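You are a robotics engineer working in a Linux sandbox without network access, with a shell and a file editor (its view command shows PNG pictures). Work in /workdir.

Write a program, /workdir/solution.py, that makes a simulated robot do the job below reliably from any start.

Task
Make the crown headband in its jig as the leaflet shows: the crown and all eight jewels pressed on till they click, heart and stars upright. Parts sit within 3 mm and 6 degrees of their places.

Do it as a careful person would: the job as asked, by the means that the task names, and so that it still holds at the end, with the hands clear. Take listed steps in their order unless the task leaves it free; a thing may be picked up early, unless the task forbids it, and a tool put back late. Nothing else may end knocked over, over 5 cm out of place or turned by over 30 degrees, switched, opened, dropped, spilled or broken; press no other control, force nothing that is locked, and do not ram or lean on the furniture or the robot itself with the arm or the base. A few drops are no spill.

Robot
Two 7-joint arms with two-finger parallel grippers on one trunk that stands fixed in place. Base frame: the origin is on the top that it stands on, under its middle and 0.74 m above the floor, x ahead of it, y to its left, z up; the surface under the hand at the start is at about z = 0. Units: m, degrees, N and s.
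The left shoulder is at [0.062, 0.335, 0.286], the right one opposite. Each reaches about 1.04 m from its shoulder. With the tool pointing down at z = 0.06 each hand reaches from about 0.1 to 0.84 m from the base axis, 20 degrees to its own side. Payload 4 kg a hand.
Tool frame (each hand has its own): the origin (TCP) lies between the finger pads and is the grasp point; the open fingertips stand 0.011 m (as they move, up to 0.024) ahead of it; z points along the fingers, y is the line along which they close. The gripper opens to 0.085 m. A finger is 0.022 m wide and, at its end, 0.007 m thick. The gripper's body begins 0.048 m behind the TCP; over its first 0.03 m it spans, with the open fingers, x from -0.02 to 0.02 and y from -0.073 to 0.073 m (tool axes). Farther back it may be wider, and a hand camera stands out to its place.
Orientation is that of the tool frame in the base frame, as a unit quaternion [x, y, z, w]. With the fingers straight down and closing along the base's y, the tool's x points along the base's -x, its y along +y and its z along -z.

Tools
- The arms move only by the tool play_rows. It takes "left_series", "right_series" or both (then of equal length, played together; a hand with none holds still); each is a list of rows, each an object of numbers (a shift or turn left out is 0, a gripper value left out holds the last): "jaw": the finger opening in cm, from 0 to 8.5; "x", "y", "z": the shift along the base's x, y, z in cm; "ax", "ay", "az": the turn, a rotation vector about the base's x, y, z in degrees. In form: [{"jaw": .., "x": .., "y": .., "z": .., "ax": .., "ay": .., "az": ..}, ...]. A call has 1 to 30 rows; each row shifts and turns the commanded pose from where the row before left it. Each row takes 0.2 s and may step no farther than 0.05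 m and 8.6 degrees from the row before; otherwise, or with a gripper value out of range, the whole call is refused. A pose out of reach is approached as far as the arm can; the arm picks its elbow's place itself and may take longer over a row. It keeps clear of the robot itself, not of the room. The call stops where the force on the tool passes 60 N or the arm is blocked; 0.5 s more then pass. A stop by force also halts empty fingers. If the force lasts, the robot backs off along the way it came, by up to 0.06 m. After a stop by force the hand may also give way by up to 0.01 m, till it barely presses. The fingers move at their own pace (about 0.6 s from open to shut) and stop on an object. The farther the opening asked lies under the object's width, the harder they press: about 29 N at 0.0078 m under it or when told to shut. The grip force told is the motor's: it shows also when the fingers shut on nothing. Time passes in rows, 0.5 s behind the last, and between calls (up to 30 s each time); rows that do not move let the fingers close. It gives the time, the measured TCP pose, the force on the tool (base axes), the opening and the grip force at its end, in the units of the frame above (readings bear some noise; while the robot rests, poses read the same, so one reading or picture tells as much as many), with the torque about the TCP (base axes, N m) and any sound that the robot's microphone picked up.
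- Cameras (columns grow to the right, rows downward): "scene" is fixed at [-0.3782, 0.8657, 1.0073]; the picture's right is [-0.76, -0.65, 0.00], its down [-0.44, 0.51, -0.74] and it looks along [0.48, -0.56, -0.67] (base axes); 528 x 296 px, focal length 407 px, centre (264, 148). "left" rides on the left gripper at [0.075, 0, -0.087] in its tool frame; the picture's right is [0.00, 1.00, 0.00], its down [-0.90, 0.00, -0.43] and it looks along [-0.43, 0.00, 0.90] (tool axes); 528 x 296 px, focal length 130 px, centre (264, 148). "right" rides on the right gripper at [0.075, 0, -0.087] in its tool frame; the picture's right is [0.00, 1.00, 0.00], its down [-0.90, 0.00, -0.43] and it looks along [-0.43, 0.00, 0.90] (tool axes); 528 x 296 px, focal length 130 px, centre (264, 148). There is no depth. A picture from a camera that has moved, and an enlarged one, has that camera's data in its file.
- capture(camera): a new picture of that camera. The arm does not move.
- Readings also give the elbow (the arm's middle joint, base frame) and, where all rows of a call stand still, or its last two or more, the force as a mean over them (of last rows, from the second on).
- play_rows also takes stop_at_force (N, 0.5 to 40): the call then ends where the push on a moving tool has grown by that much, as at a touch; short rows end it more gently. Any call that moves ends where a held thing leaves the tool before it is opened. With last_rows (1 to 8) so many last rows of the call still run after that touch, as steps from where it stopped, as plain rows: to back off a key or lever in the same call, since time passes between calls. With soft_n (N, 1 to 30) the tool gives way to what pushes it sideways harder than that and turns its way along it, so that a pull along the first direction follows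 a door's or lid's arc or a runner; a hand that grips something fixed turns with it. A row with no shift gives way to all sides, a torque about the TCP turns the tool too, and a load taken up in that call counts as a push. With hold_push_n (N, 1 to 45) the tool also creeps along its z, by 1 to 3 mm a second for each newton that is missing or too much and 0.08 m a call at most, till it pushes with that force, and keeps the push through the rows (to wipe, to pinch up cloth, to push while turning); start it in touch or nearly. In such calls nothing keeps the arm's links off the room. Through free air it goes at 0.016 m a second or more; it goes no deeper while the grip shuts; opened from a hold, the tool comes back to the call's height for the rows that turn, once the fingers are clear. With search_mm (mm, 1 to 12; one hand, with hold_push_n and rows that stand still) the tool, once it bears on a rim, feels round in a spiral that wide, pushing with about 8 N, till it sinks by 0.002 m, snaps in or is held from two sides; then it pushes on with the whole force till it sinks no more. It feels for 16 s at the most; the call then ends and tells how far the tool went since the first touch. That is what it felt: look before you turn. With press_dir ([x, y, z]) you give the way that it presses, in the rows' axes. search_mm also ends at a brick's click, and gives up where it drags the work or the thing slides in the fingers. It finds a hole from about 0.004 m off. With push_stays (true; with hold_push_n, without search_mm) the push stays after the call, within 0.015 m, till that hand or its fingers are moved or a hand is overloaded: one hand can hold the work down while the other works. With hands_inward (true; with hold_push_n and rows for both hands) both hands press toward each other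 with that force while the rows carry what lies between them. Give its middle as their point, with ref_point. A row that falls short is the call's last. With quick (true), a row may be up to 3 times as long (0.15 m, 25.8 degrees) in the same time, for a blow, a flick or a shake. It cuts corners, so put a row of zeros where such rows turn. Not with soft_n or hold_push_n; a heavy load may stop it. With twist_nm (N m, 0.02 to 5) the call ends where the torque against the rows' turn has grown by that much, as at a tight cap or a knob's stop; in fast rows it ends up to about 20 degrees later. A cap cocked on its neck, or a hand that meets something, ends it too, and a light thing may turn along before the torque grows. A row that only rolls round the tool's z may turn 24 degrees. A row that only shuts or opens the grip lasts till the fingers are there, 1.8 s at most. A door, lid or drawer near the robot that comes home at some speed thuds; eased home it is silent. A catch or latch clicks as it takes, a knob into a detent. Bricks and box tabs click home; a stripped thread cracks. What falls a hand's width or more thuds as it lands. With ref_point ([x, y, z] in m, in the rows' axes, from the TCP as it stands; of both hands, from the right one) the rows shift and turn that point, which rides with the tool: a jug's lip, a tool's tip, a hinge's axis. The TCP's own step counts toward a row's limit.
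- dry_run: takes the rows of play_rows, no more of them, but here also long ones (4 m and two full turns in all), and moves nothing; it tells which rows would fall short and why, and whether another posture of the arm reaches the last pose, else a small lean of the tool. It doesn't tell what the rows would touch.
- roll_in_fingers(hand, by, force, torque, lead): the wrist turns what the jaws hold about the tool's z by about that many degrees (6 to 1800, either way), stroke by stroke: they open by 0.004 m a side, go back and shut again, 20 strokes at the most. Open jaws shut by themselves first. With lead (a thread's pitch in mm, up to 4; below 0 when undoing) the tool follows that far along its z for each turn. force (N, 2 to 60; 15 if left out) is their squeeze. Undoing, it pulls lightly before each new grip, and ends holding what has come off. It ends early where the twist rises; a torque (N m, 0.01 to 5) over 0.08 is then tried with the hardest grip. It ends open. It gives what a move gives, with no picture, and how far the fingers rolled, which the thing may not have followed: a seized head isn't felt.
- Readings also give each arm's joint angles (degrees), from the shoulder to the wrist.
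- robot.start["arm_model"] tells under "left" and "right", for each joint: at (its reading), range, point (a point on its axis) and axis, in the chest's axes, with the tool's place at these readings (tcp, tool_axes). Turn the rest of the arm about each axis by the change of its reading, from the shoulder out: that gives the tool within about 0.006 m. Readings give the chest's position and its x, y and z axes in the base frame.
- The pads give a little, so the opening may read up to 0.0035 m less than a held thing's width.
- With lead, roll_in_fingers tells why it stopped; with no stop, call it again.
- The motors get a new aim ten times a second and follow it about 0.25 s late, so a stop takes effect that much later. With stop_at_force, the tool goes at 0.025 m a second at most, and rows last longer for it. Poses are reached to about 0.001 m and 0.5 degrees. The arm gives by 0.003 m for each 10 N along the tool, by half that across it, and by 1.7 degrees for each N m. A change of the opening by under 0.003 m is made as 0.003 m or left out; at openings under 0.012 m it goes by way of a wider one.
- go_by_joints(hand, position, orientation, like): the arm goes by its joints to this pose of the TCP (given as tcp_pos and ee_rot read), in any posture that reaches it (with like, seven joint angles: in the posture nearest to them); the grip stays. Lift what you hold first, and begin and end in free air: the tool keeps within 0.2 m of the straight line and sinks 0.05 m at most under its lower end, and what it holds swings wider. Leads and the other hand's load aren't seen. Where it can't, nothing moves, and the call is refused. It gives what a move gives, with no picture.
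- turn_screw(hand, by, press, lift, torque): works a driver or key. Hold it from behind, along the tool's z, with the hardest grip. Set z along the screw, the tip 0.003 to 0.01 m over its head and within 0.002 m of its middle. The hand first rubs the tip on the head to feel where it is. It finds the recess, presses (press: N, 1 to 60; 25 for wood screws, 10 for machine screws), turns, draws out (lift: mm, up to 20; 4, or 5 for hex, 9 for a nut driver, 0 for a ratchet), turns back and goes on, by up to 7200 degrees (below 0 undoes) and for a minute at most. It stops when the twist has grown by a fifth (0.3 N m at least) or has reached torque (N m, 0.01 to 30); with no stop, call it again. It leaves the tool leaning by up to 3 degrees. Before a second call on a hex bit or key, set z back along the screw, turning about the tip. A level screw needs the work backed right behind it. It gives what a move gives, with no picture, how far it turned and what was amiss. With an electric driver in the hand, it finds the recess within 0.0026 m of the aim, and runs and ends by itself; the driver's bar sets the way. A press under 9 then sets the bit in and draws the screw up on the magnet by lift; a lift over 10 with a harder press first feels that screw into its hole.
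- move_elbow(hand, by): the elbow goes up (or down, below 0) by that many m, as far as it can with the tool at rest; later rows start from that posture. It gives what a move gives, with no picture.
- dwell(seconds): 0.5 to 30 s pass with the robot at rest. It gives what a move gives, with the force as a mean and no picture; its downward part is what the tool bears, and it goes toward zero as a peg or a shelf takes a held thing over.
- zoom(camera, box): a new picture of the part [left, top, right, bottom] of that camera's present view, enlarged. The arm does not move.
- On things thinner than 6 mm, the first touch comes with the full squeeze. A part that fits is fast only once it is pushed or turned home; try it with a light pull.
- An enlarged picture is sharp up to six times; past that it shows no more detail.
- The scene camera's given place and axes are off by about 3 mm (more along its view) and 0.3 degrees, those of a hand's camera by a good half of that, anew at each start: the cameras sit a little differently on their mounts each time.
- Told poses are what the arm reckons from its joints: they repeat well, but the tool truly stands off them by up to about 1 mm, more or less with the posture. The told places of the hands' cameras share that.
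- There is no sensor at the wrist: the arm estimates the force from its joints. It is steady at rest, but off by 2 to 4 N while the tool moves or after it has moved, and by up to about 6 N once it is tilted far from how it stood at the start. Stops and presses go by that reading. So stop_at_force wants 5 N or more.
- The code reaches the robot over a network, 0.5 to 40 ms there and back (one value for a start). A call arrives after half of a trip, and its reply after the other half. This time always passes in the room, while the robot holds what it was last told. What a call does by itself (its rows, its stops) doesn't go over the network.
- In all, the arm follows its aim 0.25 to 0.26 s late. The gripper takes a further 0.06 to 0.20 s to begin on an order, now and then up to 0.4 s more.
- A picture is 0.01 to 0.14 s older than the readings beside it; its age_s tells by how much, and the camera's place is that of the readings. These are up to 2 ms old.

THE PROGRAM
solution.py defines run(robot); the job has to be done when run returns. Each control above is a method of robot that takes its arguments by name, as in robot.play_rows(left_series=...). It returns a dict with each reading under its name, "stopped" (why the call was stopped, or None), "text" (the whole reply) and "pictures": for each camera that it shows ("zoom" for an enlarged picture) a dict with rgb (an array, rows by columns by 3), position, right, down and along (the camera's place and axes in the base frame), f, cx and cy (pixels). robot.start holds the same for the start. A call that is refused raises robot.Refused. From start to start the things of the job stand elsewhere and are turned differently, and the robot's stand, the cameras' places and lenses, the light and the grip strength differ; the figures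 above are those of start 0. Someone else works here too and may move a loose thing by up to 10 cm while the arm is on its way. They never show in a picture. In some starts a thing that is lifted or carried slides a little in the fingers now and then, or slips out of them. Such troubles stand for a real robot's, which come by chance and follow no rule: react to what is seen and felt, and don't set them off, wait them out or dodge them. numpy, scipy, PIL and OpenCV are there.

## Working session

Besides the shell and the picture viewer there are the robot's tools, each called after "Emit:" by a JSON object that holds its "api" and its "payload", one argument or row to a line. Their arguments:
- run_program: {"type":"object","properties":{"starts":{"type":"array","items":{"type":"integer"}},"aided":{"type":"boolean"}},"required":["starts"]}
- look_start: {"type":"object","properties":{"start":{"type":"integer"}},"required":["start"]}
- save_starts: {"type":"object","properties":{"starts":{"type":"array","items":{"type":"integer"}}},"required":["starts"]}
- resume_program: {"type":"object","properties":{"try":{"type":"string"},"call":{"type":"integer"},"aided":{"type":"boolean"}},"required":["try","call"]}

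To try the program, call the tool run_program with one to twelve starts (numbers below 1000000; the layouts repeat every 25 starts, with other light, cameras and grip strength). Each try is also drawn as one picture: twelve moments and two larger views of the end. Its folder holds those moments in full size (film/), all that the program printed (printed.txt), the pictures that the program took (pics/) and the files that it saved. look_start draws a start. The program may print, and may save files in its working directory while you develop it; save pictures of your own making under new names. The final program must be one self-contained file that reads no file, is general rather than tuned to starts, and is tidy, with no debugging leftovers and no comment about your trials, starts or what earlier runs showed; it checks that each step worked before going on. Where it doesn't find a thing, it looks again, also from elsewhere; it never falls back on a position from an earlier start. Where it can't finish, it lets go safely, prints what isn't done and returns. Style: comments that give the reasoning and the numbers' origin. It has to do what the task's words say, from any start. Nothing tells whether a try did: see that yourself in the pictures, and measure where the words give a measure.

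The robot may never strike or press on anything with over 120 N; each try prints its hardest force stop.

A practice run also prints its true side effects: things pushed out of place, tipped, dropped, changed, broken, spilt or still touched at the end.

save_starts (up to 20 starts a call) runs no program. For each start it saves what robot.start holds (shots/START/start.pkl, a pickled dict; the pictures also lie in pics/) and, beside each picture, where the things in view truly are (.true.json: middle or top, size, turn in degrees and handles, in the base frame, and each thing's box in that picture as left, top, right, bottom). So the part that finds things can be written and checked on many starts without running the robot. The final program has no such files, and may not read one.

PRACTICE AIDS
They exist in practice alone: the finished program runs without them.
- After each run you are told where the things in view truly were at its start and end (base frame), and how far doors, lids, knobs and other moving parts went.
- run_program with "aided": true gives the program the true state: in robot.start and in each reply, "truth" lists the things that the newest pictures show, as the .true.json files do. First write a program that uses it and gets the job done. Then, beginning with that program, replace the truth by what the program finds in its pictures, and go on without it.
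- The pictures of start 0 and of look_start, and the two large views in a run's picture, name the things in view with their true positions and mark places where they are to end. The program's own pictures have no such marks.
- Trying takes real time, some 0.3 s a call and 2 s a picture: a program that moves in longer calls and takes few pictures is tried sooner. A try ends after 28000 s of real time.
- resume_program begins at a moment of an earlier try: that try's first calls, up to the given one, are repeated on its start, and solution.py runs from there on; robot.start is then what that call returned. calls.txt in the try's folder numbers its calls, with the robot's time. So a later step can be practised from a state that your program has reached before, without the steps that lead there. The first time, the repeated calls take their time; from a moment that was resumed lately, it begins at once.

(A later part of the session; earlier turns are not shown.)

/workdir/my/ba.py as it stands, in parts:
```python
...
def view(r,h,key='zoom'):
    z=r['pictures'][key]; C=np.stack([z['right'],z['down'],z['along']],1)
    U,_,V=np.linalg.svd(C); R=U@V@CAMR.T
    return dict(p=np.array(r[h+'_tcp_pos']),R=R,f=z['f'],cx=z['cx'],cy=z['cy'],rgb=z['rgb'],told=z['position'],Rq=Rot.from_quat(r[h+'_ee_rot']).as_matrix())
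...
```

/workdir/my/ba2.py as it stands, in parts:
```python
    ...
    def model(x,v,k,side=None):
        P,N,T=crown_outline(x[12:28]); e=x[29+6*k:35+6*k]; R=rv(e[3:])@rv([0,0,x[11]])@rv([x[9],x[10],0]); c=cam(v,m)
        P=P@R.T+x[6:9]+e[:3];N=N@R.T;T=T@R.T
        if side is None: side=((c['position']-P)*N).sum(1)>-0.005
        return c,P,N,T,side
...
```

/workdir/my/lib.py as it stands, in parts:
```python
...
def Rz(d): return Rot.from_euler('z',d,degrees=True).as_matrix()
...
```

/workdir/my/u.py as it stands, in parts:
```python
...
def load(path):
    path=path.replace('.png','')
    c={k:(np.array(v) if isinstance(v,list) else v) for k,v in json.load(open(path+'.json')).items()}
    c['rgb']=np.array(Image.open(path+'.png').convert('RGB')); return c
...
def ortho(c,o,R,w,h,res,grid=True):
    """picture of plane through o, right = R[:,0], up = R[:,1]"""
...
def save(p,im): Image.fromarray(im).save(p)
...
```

View /workdir/my/a.png

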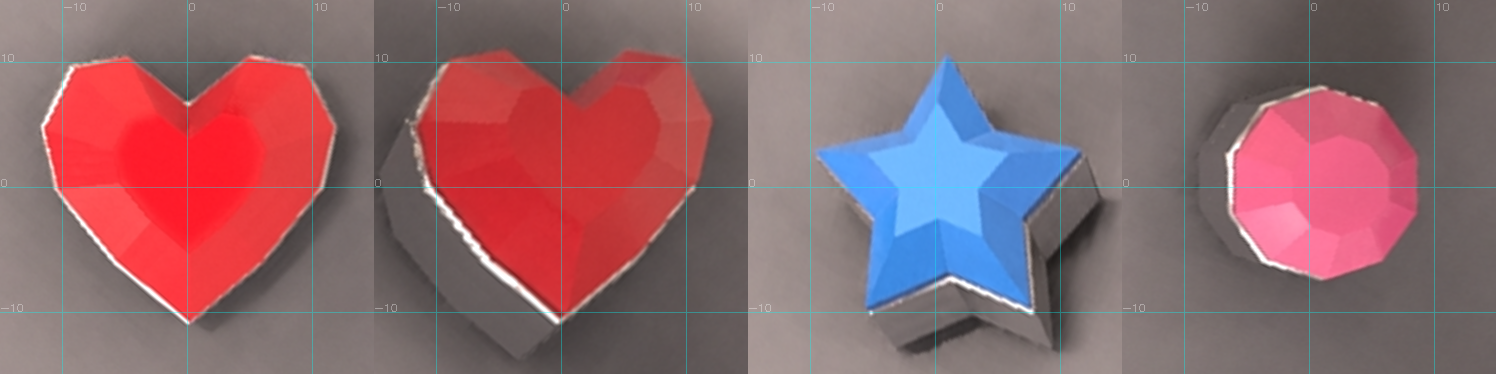

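```bash
cd /workdir/my; export OMP_NUM_THREADS=1; cat > l1.py <<'E'
from ba2 import *
o=pickle.load(open('../runs/009_start34/ov.pkl','rb'))
c=cam(view({**o['read'],**o['right']},'right','right'),np.array([-1.97,-.12,1.13,0,0,0])/1000)
R=Rz(-40)@Rot.from_euler('x',60,degrees=True).as_matrix(); ctr=np.array([0.356,-0.063,0])+Rz(-40)@np.array([0,-0.0965,0])
ims=[]
for cc in (c,load('../runs/004_start9/pics/001_zoom')):
    im=ortho(cc,ctr+R@np.array([0,0.15,0]),R,0.46,0.34,0.0006,False)
    for k in range(-4,5):
        x=int(im.shape[1]/2+k*0.05/0.0006); cv2.line(im,(x,0),(x,600),(0,200,255)); cv2.putText(im,str(k*50),(x,10),0,.4,(255,0,0))
        y=int(im.shape[0]/2-k*0.05/0.0006); cv2.line(im,(0,y),(800,y),(0,200,255)); cv2.putText(im,str(150+k*50),(0,y),0,.4,(255,0,0))
    ims.append(im)
save('a.png',np.hstack(ims))
E
python3 l1.py
```

```text
(no output)
```

View /workdir/my/a.png

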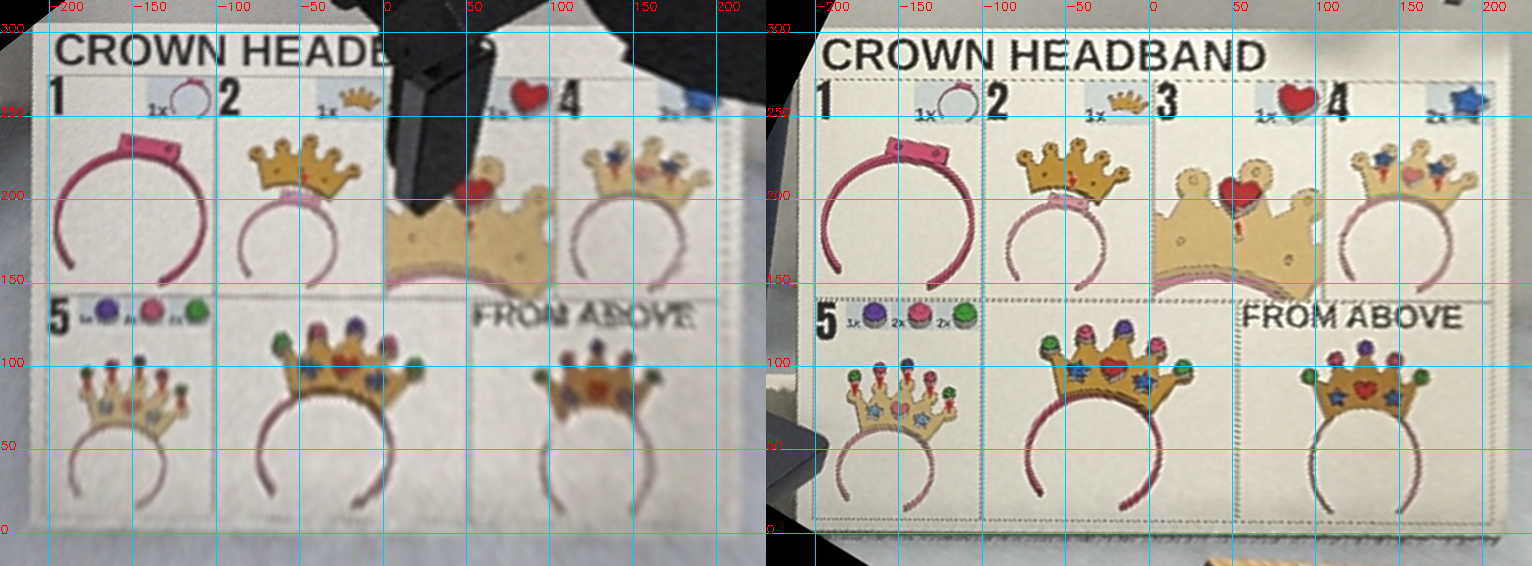

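```bash
mkdir -p /workdir/src; cd /workdir/src; cat > p1_head.py <<'E'
"""Make the crown headband in its jig: the crown first, then the heart, the stars and the round jewels.

The hand cameras are calibrated on their own finger pads. Each part is found by its colour and
then measured by fitting its known outline to the edges in enlarged pictures: where it lies, how
it sits in the fingers, and where it has to go. A part counts as done when it has clicked and is
seen in its place. Lengths are in metres and angles in degrees unless a name says otherwise.
"""
import cv2
import numpy as np
from scipy import ndimage
from scipy.optimize import least_squares
from scipy.spatial.transform import Rotation

MM = 0.001


# ---------------------------------------------------------------------------------------------
# Poses, as 4 x 4 matrices
# ---------------------------------------------------------------------------------------------

def pose(position=(0, 0, 0), rotation=np.eye(3)):
    T = np.eye(4)
    T[:3, :3], T[:3, 3] = rotation, position
    return T


def shift(x=0.0, y=0.0, z=0.0):
    return pose((x, y, z))


def turn(axis, degrees):
    return pose(rotation=Rotation.from_euler(axis, degrees, degrees=True).as_matrix())


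def nudge(step):
    """The pose for three shifts and a rotation vector in radians."""
    return pose(step[:3], Rotation.from_rotvec(step[3:]).as_matrix())


def inv(T):
    return np.linalg.inv(T)


def apply(T, points):
    return np.asarray(points, float) @ T[:3, :3].T + T[:3, 3]


def unit(v):
    return v / np.linalg.norm(v, axis=-1, keepdims=True)


def wrap(angle, period=360.0):
    return (angle + period / 2) % period - period / 2


def yaw_of(T):
    return np.degrees(np.arctan2(T[1, 0], T[0, 0]))


def tilt_of(T):
    return np.degrees(np.arccos(np.clip(T[2, 2], -1, 1)))


def turn_between(A, B):
    """Rotation vector in degrees and base axes that takes A's orientation to B's."""
    return Rotation.from_matrix(B[:3, :3] @ A[:3, :3].T).as_rotvec(degrees=True)


def flat(x, y, z, yaw):
    return shift(x, y, z) @ turn('z', yaw)


# The fingers straight down, closing along y, with the camera on the -x side.
DOWN = turn('y', 180)

E
cat > p2_parts.py <<'E'
# ---------------------------------------------------------------------------------------------
# The parts' shapes, measured in rectified close-ups. In each part's frame y points to its top
# as the leaflet draws it, z out of its face, and the outline lies in z = 0.
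# ---------------------------------------------------------------------------------------------

class Outline:
    """Points along edges, each with the edge's direction and the direction out of the shape."""

    def __init__(self, points, along, outward):
        self.points, self.along, self.outward = (np.array(a, float) for a in (points, along, outward))

    @classmethod
    def of_polygon(cls, corners, spacing, margin):
        """Corners in mm, anticlockwise; a margin is left at each corner, where edges blur together."""
        points, along = [], []
        for a, b in zip(corners, np.roll(corners, -1, axis=0)):
            length = np.linalg.norm(b - a)
            count = max(1, round((length - 2 * margin) / spacing))
            for s in margin + (np.arange(count) + 0.5) / count * (length - 2 * margin):
                points.append([*(a + (b - a) * s / length), 0])
                along.append([*((b - a) / length), 0])
        return cls(np.array(points) * MM, along, np.cross(along, [0, 0, 1]))

    def where(self, keep):
        return Outline(self.points[keep], self.along[keep], self.outward[keep])

    def hollow(self):
        return Outline(self.points, self.along, -self.outward)

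    def __add__(self, other):
        return Outline(np.r_[self.points, other.points], np.r_[self.along, other.along],
                       np.r_[self.outward, other.outward])


def mirrored(right_half):
    """The polygon that is symmetric about x = 0, from its right half listed bottom to top."""
    return np.array(right_half + [(-x, y) for x, y in right_half[::-1] if x], float)


def ring(radii, count, centre=(0, 0)):
    """A regular polygon with a corner at the top; with two radii, a star."""
    a = np.radians(90 + 360 * np.arange(count) / count)
    return np.resize(radii, count)[:, None] * np.c_[np.cos(a), np.sin(a)] + centre


# The crown: a plate with five spikes, each ending in a disc. Its frame lies in the top face.
DISCS = [(-60.0, 5.8), (-32.0, 23.8), (0.0, 37.0), (32.0, 23.8), (60.0, 5.8)]
DISC_RADIUS = 8.85
CROWN_ARC_Y = -28.5
CROWN_BODY = mirrored([(10.0, CROWN_ARC_Y), (26.6, -33.2), (41.1, -42.3), DISCS[4], (40.2, -3.8),
                       DISCS[3], (15.0, 9.5), DISCS[2]])
CROWN_POLYGONS = [CROWN_BODY] + [ring(DISC_RADIUS, 24, c) for c in DISCS]
CROWN_THICK = 6.0 * MM


def crown_outline():
    body = Outline.of_polygon(CROWN_BODY, 1.6, 1.5)
    from_discs = np.linalg.norm(body.points[:, None, :2] / MM - DISCS, axis=2).min(axis=1)
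    outline = body.where(from_discs > DISC_RADIUS + 1.5)
    for corners in CROWN_POLYGONS[1:]:
        disc = Outline.of_polygon(corners, 3, 0)
        depth = [cv2.pointPolygonTest(CROWN_BODY.astype(np.float32), tuple(p[:2] / MM), True) for p in disc.points]
        outline += disc.where(np.array(depth) < -1.5)
    return outline


CROWN_OUTLINE = crown_outline()

# The band's tab. Its frame lies in the top face, midway between the two holes.
TAB_Z = 20.0 * MM
HOLE_X = 15.0
TAB_CORNERS = mirrored([(24.0, -8.0), (24.0, 7.0)])
HOLES = [ring(3.05, 16, (x, 0)) for x in (-HOLE_X, HOLE_X)]
BAND = mirrored([(0, -11.5), (16, -14), (31, -22), (45, -37), (54, -57), (56, -78), (52, -100), (41, -123),
                 (44, -125), (55, -102), (60, -78), (57.5, -56), (48, -35), (33, -19), (17, -10.5), (0, -8)])


def tab_outline():
    rim = Outline.of_polygon(TAB_CORNERS, 1.0, 1.5)
    outline = rim.where(rim.outward[:, 1] > -0.5)  # the lower side runs into the band
    for corners in HOLES:
        outline += Outline.of_polygon(corners, 2, 0).hollow()
    return outline


TAB_OUTLINE = tab_outline()

# A jewel is a faceted stone on an upright silver setting. Its frame lies in the setting's top,
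# over the socket; the polygons are the stone's rim.
SETTING = 8.0 * MM
STONE = 4.0 * MM
TRAY_Z = 4.0 * MM


class Kind:
    def __init__(self, name, hue, corners, symmetry):
        self.name, self.hue, self.corners, self.symmetry = name, hue, corners, symmetry
        self.outline = Outline.of_polygon(corners, 0.6, 0.7)


HEART = Kind('red heart', 358, mirrored([(0, -11.6), (5.8, -6.9), (10.4, -1.1), (11.6, 3.8), (9.2, 8.5),
                                         (4.9, 9.4), (0, 5.6)]), 360)
STAR = Kind('blue star', 212, ring((11.1, 5.6), 10), 72)
PURPLE, PINK, GREEN = (Kind(name + ' round jewel', hue, ring(7.7, 10), 36)
                       for name, hue in (('purple', 268), ('pink', 340), ('green', 110)))
KINDS = [HEART, STAR, PURPLE, PINK, GREEN]

# The leaflet's steps 3, 4 and 5 in their order: which jewel goes on which stud of the crown (mm).
STEPS = [(HEART, (0.0, -8.0)), (STAR, (-30.3, -17.3)), (STAR, (30.3, -17.3)), (PURPLE, DISCS[2]),
         (PINK, DISCS[1]), (PINK, DISCS[3]), (GREEN, DISCS[0]), (GREEN, DISCS[4])]

# The leaflet stands like an easel. Its frame lies in the middle of its front bottom edge, with y
# pointing back. It is known by where its face is coloured and where blank (mm across, mm up).
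LEAFLET_HALF_WIDTH, LEAFLET_HEIGHT, LEAFLET_DEPTH, LEAFLET_SLOPE = 0.21, 0.265, 0.195, 60.0
LEAFLET_COLOURED = [(-148, 228), (-48, 214), (15, 178), (45, 175), (80, 170), (52, 203), (158, 215), (88, 258),
                    (190, 258), (-150, 75), (-40, 98), (-8, 92), (128, 87), (-140, 131)]
LEAFLET_BLANK = [(-152, 185), (-57, 168), (147, 168), (-160, 32), (-35, 42), (128, 42), (-90, 110), (35, 50),
                 (75, 70), (185, 70), (-70, 255), (30, 245), (135, 288), (60, 20), (-90, 20), (190, 20)]

E
cat > p3_vision.py <<'E'
# ---------------------------------------------------------------------------------------------
# Pictures
# ---------------------------------------------------------------------------------------------

WIDTH, HEIGHT = 528, 296
HAND_FOCAL = 130.0
# The hand camera's nominal frame (right, down, along) in the tool frame.
CAMERA = pose((0.075, 0, -0.087), unit(np.array([[0, 1, 0], [-0.903, 0, -0.43], [-0.43, 0, 0.903]])).T)


def told_frame(picture):
    u, _, v = np.linalg.svd(np.c_[picture['right'], picture['down'], picture['along']])
    return pose(picture['position'], u @ v)


def white_balance(rgb):
    """Gains that make the table and walls grey; they fill most of a wide picture."""
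    pixels = rgb.reshape(-1, 3).astype(np.float32)
    top = pixels.max(axis=1)
    plain = (top > 60) & (top < 245) & (top - pixels.min(axis=1) < 0.25 * top)
    if plain.sum() < 500:
        return np.ones(3, np.float32)
    return 1 / np.median(pixels[plain] / pixels[plain].mean(axis=1, keepdims=True), axis=0)


def ramp(x, zero, one):
    return np.clip((x - zero) / (one - zero), 0, 1)


class View:
    """A picture and the frame of its camera. For a hand camera, tool is the tool's pose then."""

    def __init__(self, picture, frame, gains, tool=None):
        self.frame, self.tool = frame, tool
        self.f, self.centre = picture['f'], np.array([picture['cx'], picture['cy']])
        self.rgb = picture['rgb'].astype(np.float32) * gains
        self.glare = ramp(picture['rgb'][..., :2].min(axis=2).astype(np.float32), 225, 245)
        self.hue, saturation, self.value = cv2.split(cv2.cvtColor(cv2.GaussianBlur(self.rgb, (0, 0), 0.7),
                                                                  cv2.COLOR_RGB2HSV))
        # Near black, grain alone would give a strong colour.
        self.saturation = saturation * self.value / (self.value + 8)

    @property
    def eye(self):
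        return self.frame[:3, 3]

    def project(self, points):
        p = (np.asarray(points) - self.eye) @ self.frame[:3, :3]
        return self.centre + self.f * p[..., :2] / np.maximum(p[..., 2:], 1e-3)

    def inside(self, uv, border=2):
        return ((uv > border) & (uv < np.array(self.rgb.shape[1::-1]) - border)).all(axis=-1)

    def sample(self, image, uv, border=cv2.BORDER_CONSTANT):
        uv = (uv - 0.5).astype(np.float32)  # a pixel's middle lies at +0.5
        return cv2.remap(image, uv[..., 0], uv[..., 1], cv2.INTER_LINEAR, borderMode=border)

    def colour(self, hue, spread=16):
        """0 to 1: how far each pixel has this clear hue. The greys and the wood have none."""
        return ramp(np.abs(wrap(self.hue - hue)), spread + 8, spread - 4) * ramp(self.saturation, 0.18, 0.38)

    def gold(self):
        """Gold has the wood's hue but twice its saturation; where it mirrors a lamp it burns out."""
        deep = ramp(np.abs(self.hue - 42), 26, 16) * ramp(self.saturation, 0.52, 0.66)
        burnt = self.glare * (0.6 + 0.4 * ramp(self.saturation, 0.1, 0.25))
        return np.maximum(deep, burnt).astype(np.float32)


# ---------------------------------------------------------------------------------------------
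# Finding things roughly
# ---------------------------------------------------------------------------------------------

def plan_grid(plane, half, step):
    """Points on a square in a frame's xy plane; columns run along its x and rows along its y."""
    ticks = np.arange(-round(half / step), round(half / step) + 1) * step
    x, y = np.meshgrid(ticks, ticks)
    return apply(plane, np.dstack([x, y, 0 * x]))


def stencil(polygons, yaw, step, rim):
    """A kernel that gives the mean inside the shape less the mean in a rim around it."""
    reach = int((max(np.linalg.norm(p, axis=1).max() for p in polygons) * MM + rim) / step) + 2
    fine = np.zeros((3 * (2 * reach + 1),) * 2, np.uint8)
    for p in polygons:
        corners = (p @ turn('z', yaw)[:2, :2].T * MM / step + reach) * 3 + 1
        cv2.fillPoly(fine, [np.round(corners * 16).astype(np.int32)], 1, shift=4)
    around = (fine == 0) & (cv2.distanceTransform(1 - fine, cv2.DIST_L2, 3) < 3 * rim / step)
    kernel = fine / fine.sum() - around / around.sum()
    return cv2.resize(kernel.astype(np.float32), None, fx=1 / 3, fy=1 / 3, interpolation=cv2.INTER_AREA) * 9


def match_shape(plan, plane, step, polygons, yaws, rim, count=1, apart=0.015):
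    """The best places of a shape in a map sampled on plan_grid: a list of (score, pose)."""
    scores = np.array([cv2.filter2D(plan, -1, stencil(polygons, yaw, step, rim), borderType=cv2.BORDER_CONSTANT)
                       for yaw in yaws])
    best, middle, found = scores.max(axis=0), len(plan) // 2, []
    for _ in range(count):
        row, col = np.unravel_index(best.argmax(), best.shape)
        yaw = yaws[scores[:, row, col].argmax()]
        found.append((float(best[row, col]), plane @ flat((col - middle) * step, (row - middle) * step, 0, yaw)))
        cv2.circle(best, (int(col), int(row)), int(apart / step), -1, -1)
    return found


def on_leaflet(spots):
    return apply(turn('x', LEAFLET_SLOPE), np.c_[np.array(spots) * MM, np.zeros(len(spots))])


def find_leaflet(views):
    """The leaflet's pose: where its coloured spots fall on colour and its blank ones on white."""
    spots = on_leaflet(LEAFLET_COLOURED + LEAFLET_BLANK)
    count = len(LEAFLET_COLOURED)
    maps = [(ndimage.gaussian_filter(ramp(v.saturation, 0.12, 0.35), 2),
             ndimage.gaussian_filter(ramp(v.saturation, 0.3, 0.12) * ramp(v.value, 60, 130), 2)) for v in views]

    def search(xs, ys, yaws):
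        places = np.array([(x, y, 0) for x in xs for y in ys])
        results = []
        for yaw in yaws:
            frame = turn('z', yaw)
            points = places[:, None] + apply(frame, spots)
            normal = (frame @ turn('x', LEAFLET_SLOPE))[:3, 2]
            score = 0
            for view, (coloured, blank) in zip(views, maps):
                uv = view.project(points)
                facing = ramp(unit(view.eye - points.mean(axis=1)) @ normal, 0.15, 0.4)
                score = score + facing * (view.sample(coloured, uv[:, :count]).mean(axis=1)
                                          * view.sample(blank, uv[:, count:]).mean(axis=1))
            results.append((score.max(), *places[score.argmax(), :2], yaw))
        return max(results)

    _, x, y, yaw = search(np.arange(0.1, 0.7, 0.01), np.arange(-0.6, 0.6, 0.01), np.arange(-170, 0, 4))
    around = np.linspace(-0.012, 0.012, 9)
    score, x, y, yaw = search(x + around, y + around, yaw + np.arange(-4, 5))
    return flat(x, y, 0, yaw) if score > 0.25 else None


def clear_of_leaflet(view, leaflet):
    """A picture mask without the leaflet, whose drawings look like the parts."""
    mask = np.ones(view.value.shape, np.float32)
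    if leaflet is not None:
        w, top = LEAFLET_HALF_WIDTH, LEAFLET_HEIGHT / np.tan(np.radians(LEAFLET_SLOPE))
        # Drawn as many points, because a part of it may lie behind the camera.
        face = np.array([(x, s * top, s * LEAFLET_HEIGHT) for x in np.linspace(-w, w, 15)
                         for s in np.linspace(0, 1, 12)])
        face = apply(leaflet, face)
        face = face[(face - view.eye) @ view.frame[:3, 2] > 0.02]
        if len(face) > 2:
            cv2.fillConvexPoly(mask, cv2.convexHull(view.project(face).clip(-5000, 5000).astype(np.int32)), 0)
    return mask


def search_views(views, leaflet, feature, plane, half, step, polygons, yaws, rim, count=1):
    """match_shape in each of the views; the best (score, pose) come first."""
    grid, found = plan_grid(plane, half, step), []
    for view in views:
        plan = view.sample(feature(view).astype(np.float32) * clear_of_leaflet(view, leaflet), view.project(grid))
        found += match_shape(plan, plane, step, polygons, yaws, rim, count)
    return sorted(found, key=lambda f: -f[0])


# ---------------------------------------------------------------------------------------------
# Measuring things by their edges
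# ---------------------------------------------------------------------------------------------

def find_edges(view, T, outline, reach, strength):
    """Look across each edge point of the outline at pose T, up to reach pixels to either side.

    strength turns colour profiles (inside to outside) into edge strengths. Returns the edge's
    place in the picture, the outward direction there, and whether an edge was found.
    """
    points = apply(T, outline.points)
    uv = view.project(points)
    along = unit(view.project(points + 1e-4 * outline.along @ T[:3, :3].T) - uv)
    across = np.c_[along[:, 1], -along[:, 0]]
    outward = view.project(points + 1e-4 * outline.outward @ T[:3, :3].T) - uv
    across *= np.sign((outward * across).sum(axis=1))[:, None]
    step, pad = 0.25, 10
    offsets = np.arange(-round(reach / step) - pad, round(reach / step) + pad + 1) * step
    line = uv[:, None] + offsets[:, None] * across[:, None]
    profile = sum(view.sample(view.rgb, line + side * along[:, None], cv2.BORDER_REPLICATE) for side in (-1, 0, 1)) / 3
    s = strength(profile)
    peak = s[:, pad:-pad].argmax(axis=1) + pad
    before, top, after = (s[np.arange(len(s)), peak + k] for k in (-1, 0, 1))
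    offset = offsets[peak] + step * 0.5 * (before - after) / np.minimum(before - 2 * top + after, -1e-6)
    # 1.5 grey levels a pixel is about the most that grain alone gives after this smoothing.
    found = (top >= before) & (top >= after) & (top > 1.5) & view.inside(uv, 3)
    return uv + np.where(found, offset, 0)[:, None] * across, across, found


def slope(profile):
    """Change per pixel along profiles that are sampled four times a pixel."""
    return 4 * ndimage.gaussian_filter1d(profile, 3, axis=1, order=1)


def any_edge(profile):
    return np.linalg.norm(slope(profile), axis=2)


def gold_edge(profile):
    """Where gold ends. It tells gold from wood, but lies up to two pixels toward the darker side."""
    red, blue = profile[..., 0], profile[..., 2]
    return -200 * slope((red - blue) / (red + blue + 20))


def hue_edge(hue):
    """Where a hue ends; blind to the white glints on the rims."""
    axis = cv2.cvtColor(np.float32([[[hue, 1, 1]]]), cv2.COLOR_HSV2RGB)[0, 0]
    axis = unit(axis - axis.mean())
    return lambda profile: -slope(profile @ axis)


def fit_outline(views, T, outline, stages, leeway, usable=None):
    """Move pose T till the outline lies on the edges in all views.

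    stages: (reach in m, strength) from coarse to fine. leeway: how far T is expected to be off,
    in mm along and degrees about its own axes. usable(view, T): which points can be seen.
    Returns the pose and the share of the usable points that have an edge within 0.35 mm.
    """
    scale = np.r_[np.array(leeway[:3]) * MM, np.radians(leeway[3:])]
    x = np.zeros(6)
    for reach, strength in stages:
        now, seen, total = T @ nudge(x * scale), [], 0
        for view in views:
            keep = view.inside(view.project(apply(now, outline.points)), 3)
            if usable:
                keep &= usable(view, now)
            if keep.sum() < 5:
                continue
            part = outline.where(keep)
            per_metre = view.f / max(0.02, (now[:3, 3] - view.eye) @ view.frame[:3, 2])
            uv, across, found = find_edges(view, now, part, max(1.5, reach * per_metre), strength)
            seen.append((view, part.points[found], uv[found], across[found] / per_metre))
            total += keep.sum()
        if sum(len(s[1]) for s in seen) < 12:
            return T, 0.0

        def misses(x):
            at = T @ nudge(x * scale)
            return np.concatenate([((v.project(apply(at, p)) - uv) * across).sum(axis=1) for v, p, uv, across in seen])

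        # Neighbouring points err together, so all of them count as about 25 independent ones.
        noise, weight = max(0.12 * MM, reach / 5), 25 / sum(len(s[1]) for s in seen)

        def residuals(x):
            r = misses(x) / noise
            return np.r_[np.sign(r) * np.sqrt(weight * np.log1p(r * r)), x * min(1.0, 0.12 * MM / noise) ** 0.5]

        x = least_squares(residuals, x, method='lm', max_nfev=120).x
    return T @ nudge(x * scale), float((np.abs(misses(x)) < 0.35 * MM).sum() / total)


def pad_outline(half_gap):
    """Edges of the open finger pads as the hand's camera sees them, in the tool frame.

    They come from a joint fit to many cameras' pictures. Each edge's outward direction points
    from its darker to its lighter side: the pad is black, its flank grey, the room lighter.
    """
    edges = [((11, 2.5, 7.0), (11, 5.5, 7.0), (0, 0, 1), 5),  # the flank's tip
             ((11, 6.65, -24), (11, 6.65, 0), (0, -1, 0), 14),  # the flank's outer edge
             ((11, 1.54, -24), (11, 1.54, 5), (0, 1, 0), 14),  # the flank's inner edge
             ((11, 2.5, -26.9), (11, 6.0, -26.9), (0, 0, 1), 5),  # the flank's root
             ((-11, 0.09, -20), (-11, 0.09, 3), (-1, 0, 0), 12),  # the pad's far edge
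             ((-5, 0, 10.4), (5, 0, 10.4), (0, 0, 1), 8)]  # the pad's tip
    points, along, outward = [], [], []
    for side in ([1, 1, 1], [1, -1, 1]):
        for a, b, lighter, count in edges:
            points += list((np.linspace(a, b, count) * MM + [0, half_gap, 0]) * side)
            along += [unit(np.subtract(b, a) * side)] * count
            outward += [np.multiply(lighter, side)] * count
    return Outline(points, along, outward)


def calibrate_mount(picture, opening):
    """The camera's true frame in the tool frame, from a picture of the open fingers, and the fit's quality."""
    view, pads = View(picture, CAMERA, np.ones(3, np.float32)), pad_outline(opening / 2)
    # The mount is off by 1.5 mm or so: try shifts up to four times that for contrast across the edges.
    grey = cv2.GaussianBlur(view.rgb.mean(axis=2), (0, 0), 1)
    ticks = np.arange(-6, 6.1, 0.5) * MM
    shifts = np.array([(x, y, z) for x in ticks for y in ticks for z in ticks])
    light, dark = (view.sample(grey, view.project(shifts[:, None] + pads.points + side * 0.8 * MM * pads.outward))
                   for side in (1, -1))
    start = pose(shifts[(light - dark).clip(-15, 15).sum(axis=1).argmax()])
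    stages = [(reach * MM, lambda profile: slope(profile.mean(axis=2))) for reach in (1.2, 0.8, 0.5, 0.5)]
    T, quality = fit_outline([view], start, pads, stages, (10, 10, 10, 0.6, 0.6, 0.6))
    return inv(T) @ CAMERA, quality

E
cat > /workdir/my/t1.py <<'E'
import sys,glob,pickle,time
exec(''.join(open(f).read() for f in sorted(glob.glob('/workdir/src/p[123]*.py'))))
np.set_printoptions(suppress=True,linewidth=200,precision=3)
for f in sorted(glob.glob('/workdir/runs/009*/ov.pkl')):
    o=pickle.load(open(f,'rb')); T={}
    for k in o:
        for t in o[k].get('truth',[]): T.setdefault(t['name'],t)
    t0=time.time(); V=[];ms=[]
    for h in('left','right'):
        m,q=calibrate_mount(o[h+'F']['pictures']['zoom'],o['read'][h+'_width']); ms.append(f"{((m-CAMERA)[:3,3]*1000).round(1)} {turn_between(CAMERA,m).round(2)} {q:.2f}")
        p=o[h]['pictures'][h]; tool=told_frame(p)@inv(CAMERA); off=tool[:3,3]-o['read'][h+'_tcp_pos']; tool[:3,3]=o['read'][h+'_tcp_pos']
        V.append(View(p,tool@m,white_balance(p['rgb'])))
    p=o['start']['pictures']['scene']; V.append(View(p,told_frame(p),white_balance(p['rgb'])))
    t1=time.time(); L=find_leaflet(V); t=T['leaflet']; Lt=flat(*t['centre'][:2],0,t['yaw'])@shift(y=-.0965); t2=time.time()
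    def e(A,B): d=inv(B)@A; return f"{(d[:2,3]*1000).round(0)} {yaw_of(d):.0f}"
    b=search_views(V,L,lambda v:v.colour(338),shift(.3,0,TAB_Z),.6,.003,[BAND,TAB_CORNERS],np.arange(-180,180,6),.006); t=T['pink headband']; Bt=flat(*t['centre'][:2],0,t['yaw'])@shift(y=.0585); t3=time.time()
    c=search_views(V,L,View.gold,shift(.3,0,.018),.6,.004,CROWN_POLYGONS,np.arange(-180,180,10),.01); t=T['gold crown']; Ct=flat(*t['centre'][:2],0,t['yaw']); t4=time.time()
    print(f[-9:-7],*ms); print('   leaf',e(L,Lt),'band',[f'{s:.2f} '+e(A,Bt) for s,A in b],'crown',[f'{s:.2f} '+e(A,Ct) for s,A in c],np.diff([t0,t1,t2,t3,t4]).round(1))
E
OMP_NUM_THREADS=1 python3 /workdir/my/t1.py
```

```text
25 [ 0.6  0.3 -1.6] [-0.07 -0.09 -0.05] 0.96 [-0.3  1.6  0.8] [-0.07 -0.1   0.02] 0.98
   leaf [-0.  3.] 0 band ['0.55 [2. 4.] 0', '0.34 [11.  1.] 0', '0.33 [-1.  4.] 0'] crown ['0.64 [22.  4.] -1', '0.64 [ 7. -1.] -1', '0.59 [14.  2.] -1'] [0.6 1.5 1.1 0.6]
27 [ 1.9  1.1 -0.5] [ 0.03  0.14 -0.17] 0.97 [-0.1 -1.6  2.8] [ 0.07 -0.04  0.11] 0.97
   leaf [1. 3.] 1 band ['0.49 [-1.  4.] 0', '0.33 [-7.  6.] 0', '0.30 [-7.  4.] 6'] crown ['0.67 [ 3. -1.] 2', '0.45 [5. 4.] 2', '0.28 [5. 4.] 12'] [0.5 1.5 1.1 0.6]
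28 [-0.9  2.9  0.8] [ 0.08  0.13 -0.09] 0.98 [1.  2.1 0.7] [-0.11 -0.2   0.26] 0.98
   leaf [-0.  3.] 0 band ['0.56 [1. 4.] 0', '0.40 [-2.  1.] 0', '0.27 [ 1. -3.] 0'] crown ['0.67 [ 3. -7.] -5', '0.56 [-4. -2.] -5', '0.48 [-3. -8.] -5'] [0.5 1.5 1.1 0.6]
29 [-0.3  0.5 -1.7] [0.2  0.1  0.01] 0.98 [-0.5  0.5  1.2] [-0.   -0.05 -0.05] 0.98
   leaf [11.  1.] -0 band ['0.42 [-6.  2.] 3', '0.39 [-4.  4.] 3', '0.11 [ 298. -131.] -141'] crown ['0.75 [12. -8.] 4', '0.72 [-2. -5.] 4', '0.41 [4. 2.] 4'] [0.5 1.6 1.2 0.6]
31 [-0.1 -0.6 -0. ] [-0.05 -0.07 -0.05] 0.97 [0.8 0.9 1.8] [-0.12  0.03 -0.07] 0.98
   leaf [-2.  5.] 0 band ['0.55 [1. 4.] 0', '0.47 [7. 6.] 0', '0.23 [1. 4.] 0'] crown ['0.68 [ 7. -8.] -8', '0.64 [-1. -7.] -8', '0.50 [ 1. -3.] 2'] [0.5 1.5 1.1 0.6]
34 [ 0.3  0.5 -2.5] [ 0.21  0.06 -0.08] 0.97 [-1.9 -0.1  1.2] [ 0.03 -0.17 -0.14] 0.97
   leaf [0. 4.] -0 band ['0.44 [-4.  4.] 3', '0.41 [-8.  4.] 3', '0.23 [9. 0.] -9'] crown ['0.73 [-1.  2.] -2', '0.67 [-1.  2.] 8', '0.52 [ 2. -0.] -2'] [0.5 1.5 1.1 0.6]
35 [ 2.6 -1.1 -3.7] [ 0.12 -0.08  0.02] 0.95 [-0.5 -1.6 -0.2] [-0.03 -0.15  0.19] 0.98
   leaf [-1. -2.] -1 band ['0.43 [3. 2.] -3', '0.41 [1. 4.] -3', '0.09 [13. 13.] 27'] crown ['0.67 [-6.  4.] 2', '0.63 [ 2. -5.] 2', '0.23 [759. 128.] -158'] [0.5 1.5 1.1 0.6]
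38 [ 1.1 -0.3 -3.1] [-0.09  0.1   0.07] 0.97 [-1.5  0.7  0.4] [-0.05 -0.11  0.1 ] 0.97
   leaf [ 0. -1.] -1 band ['0.44 [-6.  2.] 3', '0.36 [4. 4.] -3', '0.16 [-28. -15.] -153'] crown ['0.68 [ 4. -1.] -2', '0.63 [-4. -3.] -2', '0.24 [ 3. 39.] -2'] [0.5 1.6 1.1 0.6]
39 [-1.1 -0.3  0.7] [ 0.1  -0.05  0.01] 0.98 [-1.4 -1.9 -0.1] [-0.05  0.07  0.16] 0.97
   leaf [11.  2.] 1 band ['0.41 [1. 4.] -3', '0.37 [-4.  4.] 3', '0.11 [323. -68.] -141'] crown ['0.65 [0. 3.] -1', '0.60 [ 3. -0.] -1', '0.59 [7. 8.] 9'] [0.5 1.5 1.1 0.6]
41 [-1.  -0.7 -0.6] [ 0.05  0.14 -0.05] 0.97 [-1.   2.3  2.7] [ 0.1  -0.04  0.13] 0.99
   leaf [-0.  4.] 0 band ['0.55 [1. 4.] 0', '0.53 [4. 4.] 0', '0.42 [1. 4.] 0'] crown ['0.67 [-1. -1.] 2', '0.67 [-2. -9.] 2', '0.33 [-2. -5.] 2'] [0.5 1.7 1.1 0.6]
42 [-0.6  1.5 -3.5] [-0.07 -0.24 -0.13] 0.97 [-0.5  0.4  0.2] [ 0.03 -0.01  0.  ] 0.97
   leaf [ 6. -1.] 1 band ['0.48 [0. 4.] 0', '0.42 [ 0. -3.] 0', '0.42 [-3.  1.] 0'] crown ['0.70 [-2. -2.] -5', '0.54 [15.  1.] -35', '0.18 [57. -9.] -95'] [0.6 1.7 1.1 0.6]
43 [-1.1  0.9  0.3] [-0.02 -0.07  0.07] 0.95 [2.1 1.3 0.7] [ 0.03 -0.07 -0.05] 0.98
   leaf [2. 5.] 0 band ['0.48 [5. 0.] 3', '0.40 [5. 4.] -3', '0.38 [-6.  2.] 3'] crown ['0.74 [-2. -3.] -6', '0.66 [-2. -3.] -6', '0.30 [-40.   0.] 84'] [0.5 1.5 1.1 0.6]
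```

```bash
cd /workdir; ls; ls runs | tail -20; cat src/p1_head.py; cat src/p2_parts.py
```

```text
my
pics
runs
shots
solution.py
src
start0
002_start1
004_start9
005_start1
006_start1
007_start1
008_start1
009_start25
009_start27
009_start28
009_start29
009_start31
009_start34
009_start35
009_start38
009_start39
009_start41
009_start42
009_start43
"""Make the crown headband in its jig: the crown first, then the heart, the stars and the round jewels.

The hand cameras are calibrated on their own finger pads. Each part is found by its colour and
then measured by fitting its known outline to the edges in enlarged pictures: where it lies, how
it sits in the fingers, and where it has to go. A part counts as done when it has clicked and is
seen in its place. Lengths are in metres and angles in degrees unless a name says otherwise.
"""
import cv2
import numpy as np
from scipy import ndimage
from scipy.optimize import least_squares
from scipy.spatial.transform import Rotation

MM = 0.001


# ---------------------------------------------------------------------------------------------
# Poses, as 4 x 4 matrices
# ---------------------------------------------------------------------------------------------

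def pose(position=(0, 0, 0), rotation=np.eye(3)):
    T = np.eye(4)
    T[:3, :3], T[:3, 3] = rotation, position
    return T


def shift(x=0.0, y=0.0, z=0.0):
    return pose((x, y, z))


def turn(axis, degrees):
    return pose(rotation=Rotation.from_euler(axis, degrees, degrees=True).as_matrix())


def nudge(step):
    """The pose for three shifts and a rotation vector in radians."""
    return pose(step[:3], Rotation.from_rotvec(step[3:]).as_matrix())


def inv(T):
    return np.linalg.inv(T)


def apply(T, points):
    return np.asarray(points, float) @ T[:3, :3].T + T[:3, 3]


def unit(v):
    return v / np.linalg.norm(v, axis=-1, keepdims=True)


def wrap(angle, period=360.0):
    return (angle + period / 2) % period - period / 2


def yaw_of(T):
    return np.degrees(np.arctan2(T[1, 0], T[0, 0]))


def tilt_of(T):
    return np.degrees(np.arccos(np.clip(T[2, 2], -1, 1)))


def turn_between(A, B):
    """Rotation vector in degrees and base axes that takes A's orientation to B's."""
    return Rotation.from_matrix(B[:3, :3] @ A[:3, :3].T).as_rotvec(degrees=True)


def flat(x, y, z, yaw):
    return shift(x, y, z) @ turn('z', yaw)


# The fingers straight down, closing along y, with the camera on the -x side.
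DOWN = turn('y', 180)

# ---------------------------------------------------------------------------------------------
# The parts' shapes, measured in rectified close-ups. In each part's frame y points to its top
# as the leaflet draws it, z out of its face, and the outline lies in z = 0.
# ---------------------------------------------------------------------------------------------

class Outline:
    """Points along edges, each with the edge's direction and the direction out of the shape."""

    def __init__(self, points, along, outward):
        self.points, self.along, self.outward = (np.array(a, float) for a in (points, along, outward))

    @classmethod
    def of_polygon(cls, corners, spacing, margin):
        """Corners in mm, anticlockwise; a margin is left at each corner, where edges blur together."""
        points, along = [], []
        for a, b in zip(corners, np.roll(corners, -1, axis=0)):
            length = np.linalg.norm(b - a)
            count = max(1, round((length - 2 * margin) / spacing))
            for s in margin + (np.arange(count) + 0.5) / count * (length - 2 * margin):
                points.append([*(a + (b - a) * s / length), 0])
                along.append([*((b - a) / length), 0])
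        return cls(np.array(points) * MM, along, np.cross(along, [0, 0, 1]))

    def where(self, keep):
        return Outline(self.points[keep], self.along[keep], self.outward[keep])

    def hollow(self):
        return Outline(self.points, self.along, -self.outward)

    def __add__(self, other):
        return Outline(np.r_[self.points, other.points], np.r_[self.along, other.along],
                       np.r_[self.outward, other.outward])


def mirrored(right_half):
    """The polygon that is symmetric about x = 0, from its right half listed bottom to top."""
    return np.array(right_half + [(-x, y) for x, y in right_half[::-1] if x], float)


def ring(radii, count, centre=(0, 0)):
    """A regular polygon with a corner at the top; with two radii, a star."""
    a = np.radians(90 + 360 * np.arange(count) / count)
    return np.resize(radii, count)[:, None] * np.c_[np.cos(a), np.sin(a)] + centre


# The crown: a plate with five spikes, each ending in a disc. Its frame lies in the top face.
DISCS = [(-60.0, 5.8), (-32.0, 23.8), (0.0, 37.0), (32.0, 23.8), (60.0, 5.8)]
DISC_RADIUS = 8.85
CROWN_ARC_Y = -28.5
CROWN_BODY = mirrored([(10.0, CROWN_ARC_Y), (26.6, -33.2), (41.1, -42.3), DISCS[4], (40.2, -3.8),
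                       DISCS[3], (15.0, 9.5), DISCS[2]])
CROWN_POLYGONS = [CROWN_BODY] + [ring(DISC_RADIUS, 24, c) for c in DISCS]
CROWN_THICK = 6.0 * MM


def crown_outline():
    body = Outline.of_polygon(CROWN_BODY, 1.6, 1.5)
    from_discs = np.linalg.norm(body.points[:, None, :2] / MM - DISCS, axis=2).min(axis=1)
    outline = body.where(from_discs > DISC_RADIUS + 1.5)
    for corners in CROWN_POLYGONS[1:]:
        disc = Outline.of_polygon(corners, 3, 0)
        depth = [cv2.pointPolygonTest(CROWN_BODY.astype(np.float32), tuple(p[:2] / MM), True) for p in disc.points]
        outline += disc.where(np.array(depth) < -1.5)
    return outline


CROWN_OUTLINE = crown_outline()

# The band's tab. Its frame lies in the top face, midway between the two holes.
TAB_Z = 20.0 * MM
HOLE_X = 15.0
TAB_CORNERS = mirrored([(24.0, -8.0), (24.0, 7.0)])
HOLES = [ring(3.05, 16, (x, 0)) for x in (-HOLE_X, HOLE_X)]
BAND = mirrored([(0, -11.5), (16, -14), (31, -22), (45, -37), (54, -57), (56, -78), (52, -100), (41, -123),
                 (44, -125), (55, -102), (60, -78), (57.5, -56), (48, -35), (33, -19), (17, -10.5), (0, -8)])


def tab_outline():
    rim = Outline.of_polygon(TAB_CORNERS, 1.0, 1.5)
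    outline = rim.where(rim.outward[:, 1] > -0.5)  # the lower side runs into the band
    for corners in HOLES:
        outline += Outline.of_polygon(corners, 2, 0).hollow()
    return outline


TAB_OUTLINE = tab_outline()

# A jewel is a faceted stone on an upright silver setting. Its frame lies in the setting's top,
# over the socket; the polygons are the stone's rim.
SETTING = 8.0 * MM
STONE = 4.0 * MM
TRAY_Z = 4.0 * MM


class Kind:
    def __init__(self, name, hue, corners, symmetry):
        self.name, self.hue, self.corners, self.symmetry = name, hue, corners, symmetry
        self.outline = Outline.of_polygon(corners, 0.6, 0.7)


HEART = Kind('red heart', 358, mirrored([(0, -11.6), (5.8, -6.9), (10.4, -1.1), (11.6, 3.8), (9.2, 8.5),
                                         (4.9, 9.4), (0, 5.6)]), 360)
STAR = Kind('blue star', 212, ring((11.1, 5.6), 10), 72)
PURPLE, PINK, GREEN = (Kind(name + ' round jewel', hue, ring(7.7, 10), 36)
                       for name, hue in (('purple', 268), ('pink', 340), ('green', 110)))
KINDS = [HEART, STAR, PURPLE, PINK, GREEN]

# The leaflet's steps 3, 4 and 5 in their order: which jewel goes on which stud of the crown (mm).
STEPS = [(HEART, (0.0, -8.0)), (STAR, (-30.3, -17.3)), (STAR, (30.3, -17.3)), (PURPLE, DISCS[2]),
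         (PINK, DISCS[1]), (PINK, DISCS[3]), (GREEN, DISCS[0]), (GREEN, DISCS[4])]

# The leaflet stands like an easel. Its frame lies in the middle of its front bottom edge, with y
# pointing back. It is known by where its face is coloured and where blank (mm across, mm up).
LEAFLET_HALF_WIDTH, LEAFLET_HEIGHT, LEAFLET_DEPTH, LEAFLET_SLOPE = 0.21, 0.265, 0.195, 60.0
LEAFLET_COLOURED = [(-148, 228), (-48, 214), (15, 178), (45, 175), (80, 170), (52, 203), (158, 215), (88, 258),
                    (190, 258), (-150, 75), (-40, 98), (-8, 92), (128, 87), (-140, 131)]
LEAFLET_BLANK = [(-152, 185), (-57, 168), (147, 168), (-160, 32), (-35, 42), (128, 42), (-90, 110), (35, 50),
                 (75, 70), (185, 70), (-70, 255), (30, 245), (135, 288), (60, 20), (-90, 20), (190, 20)]
```

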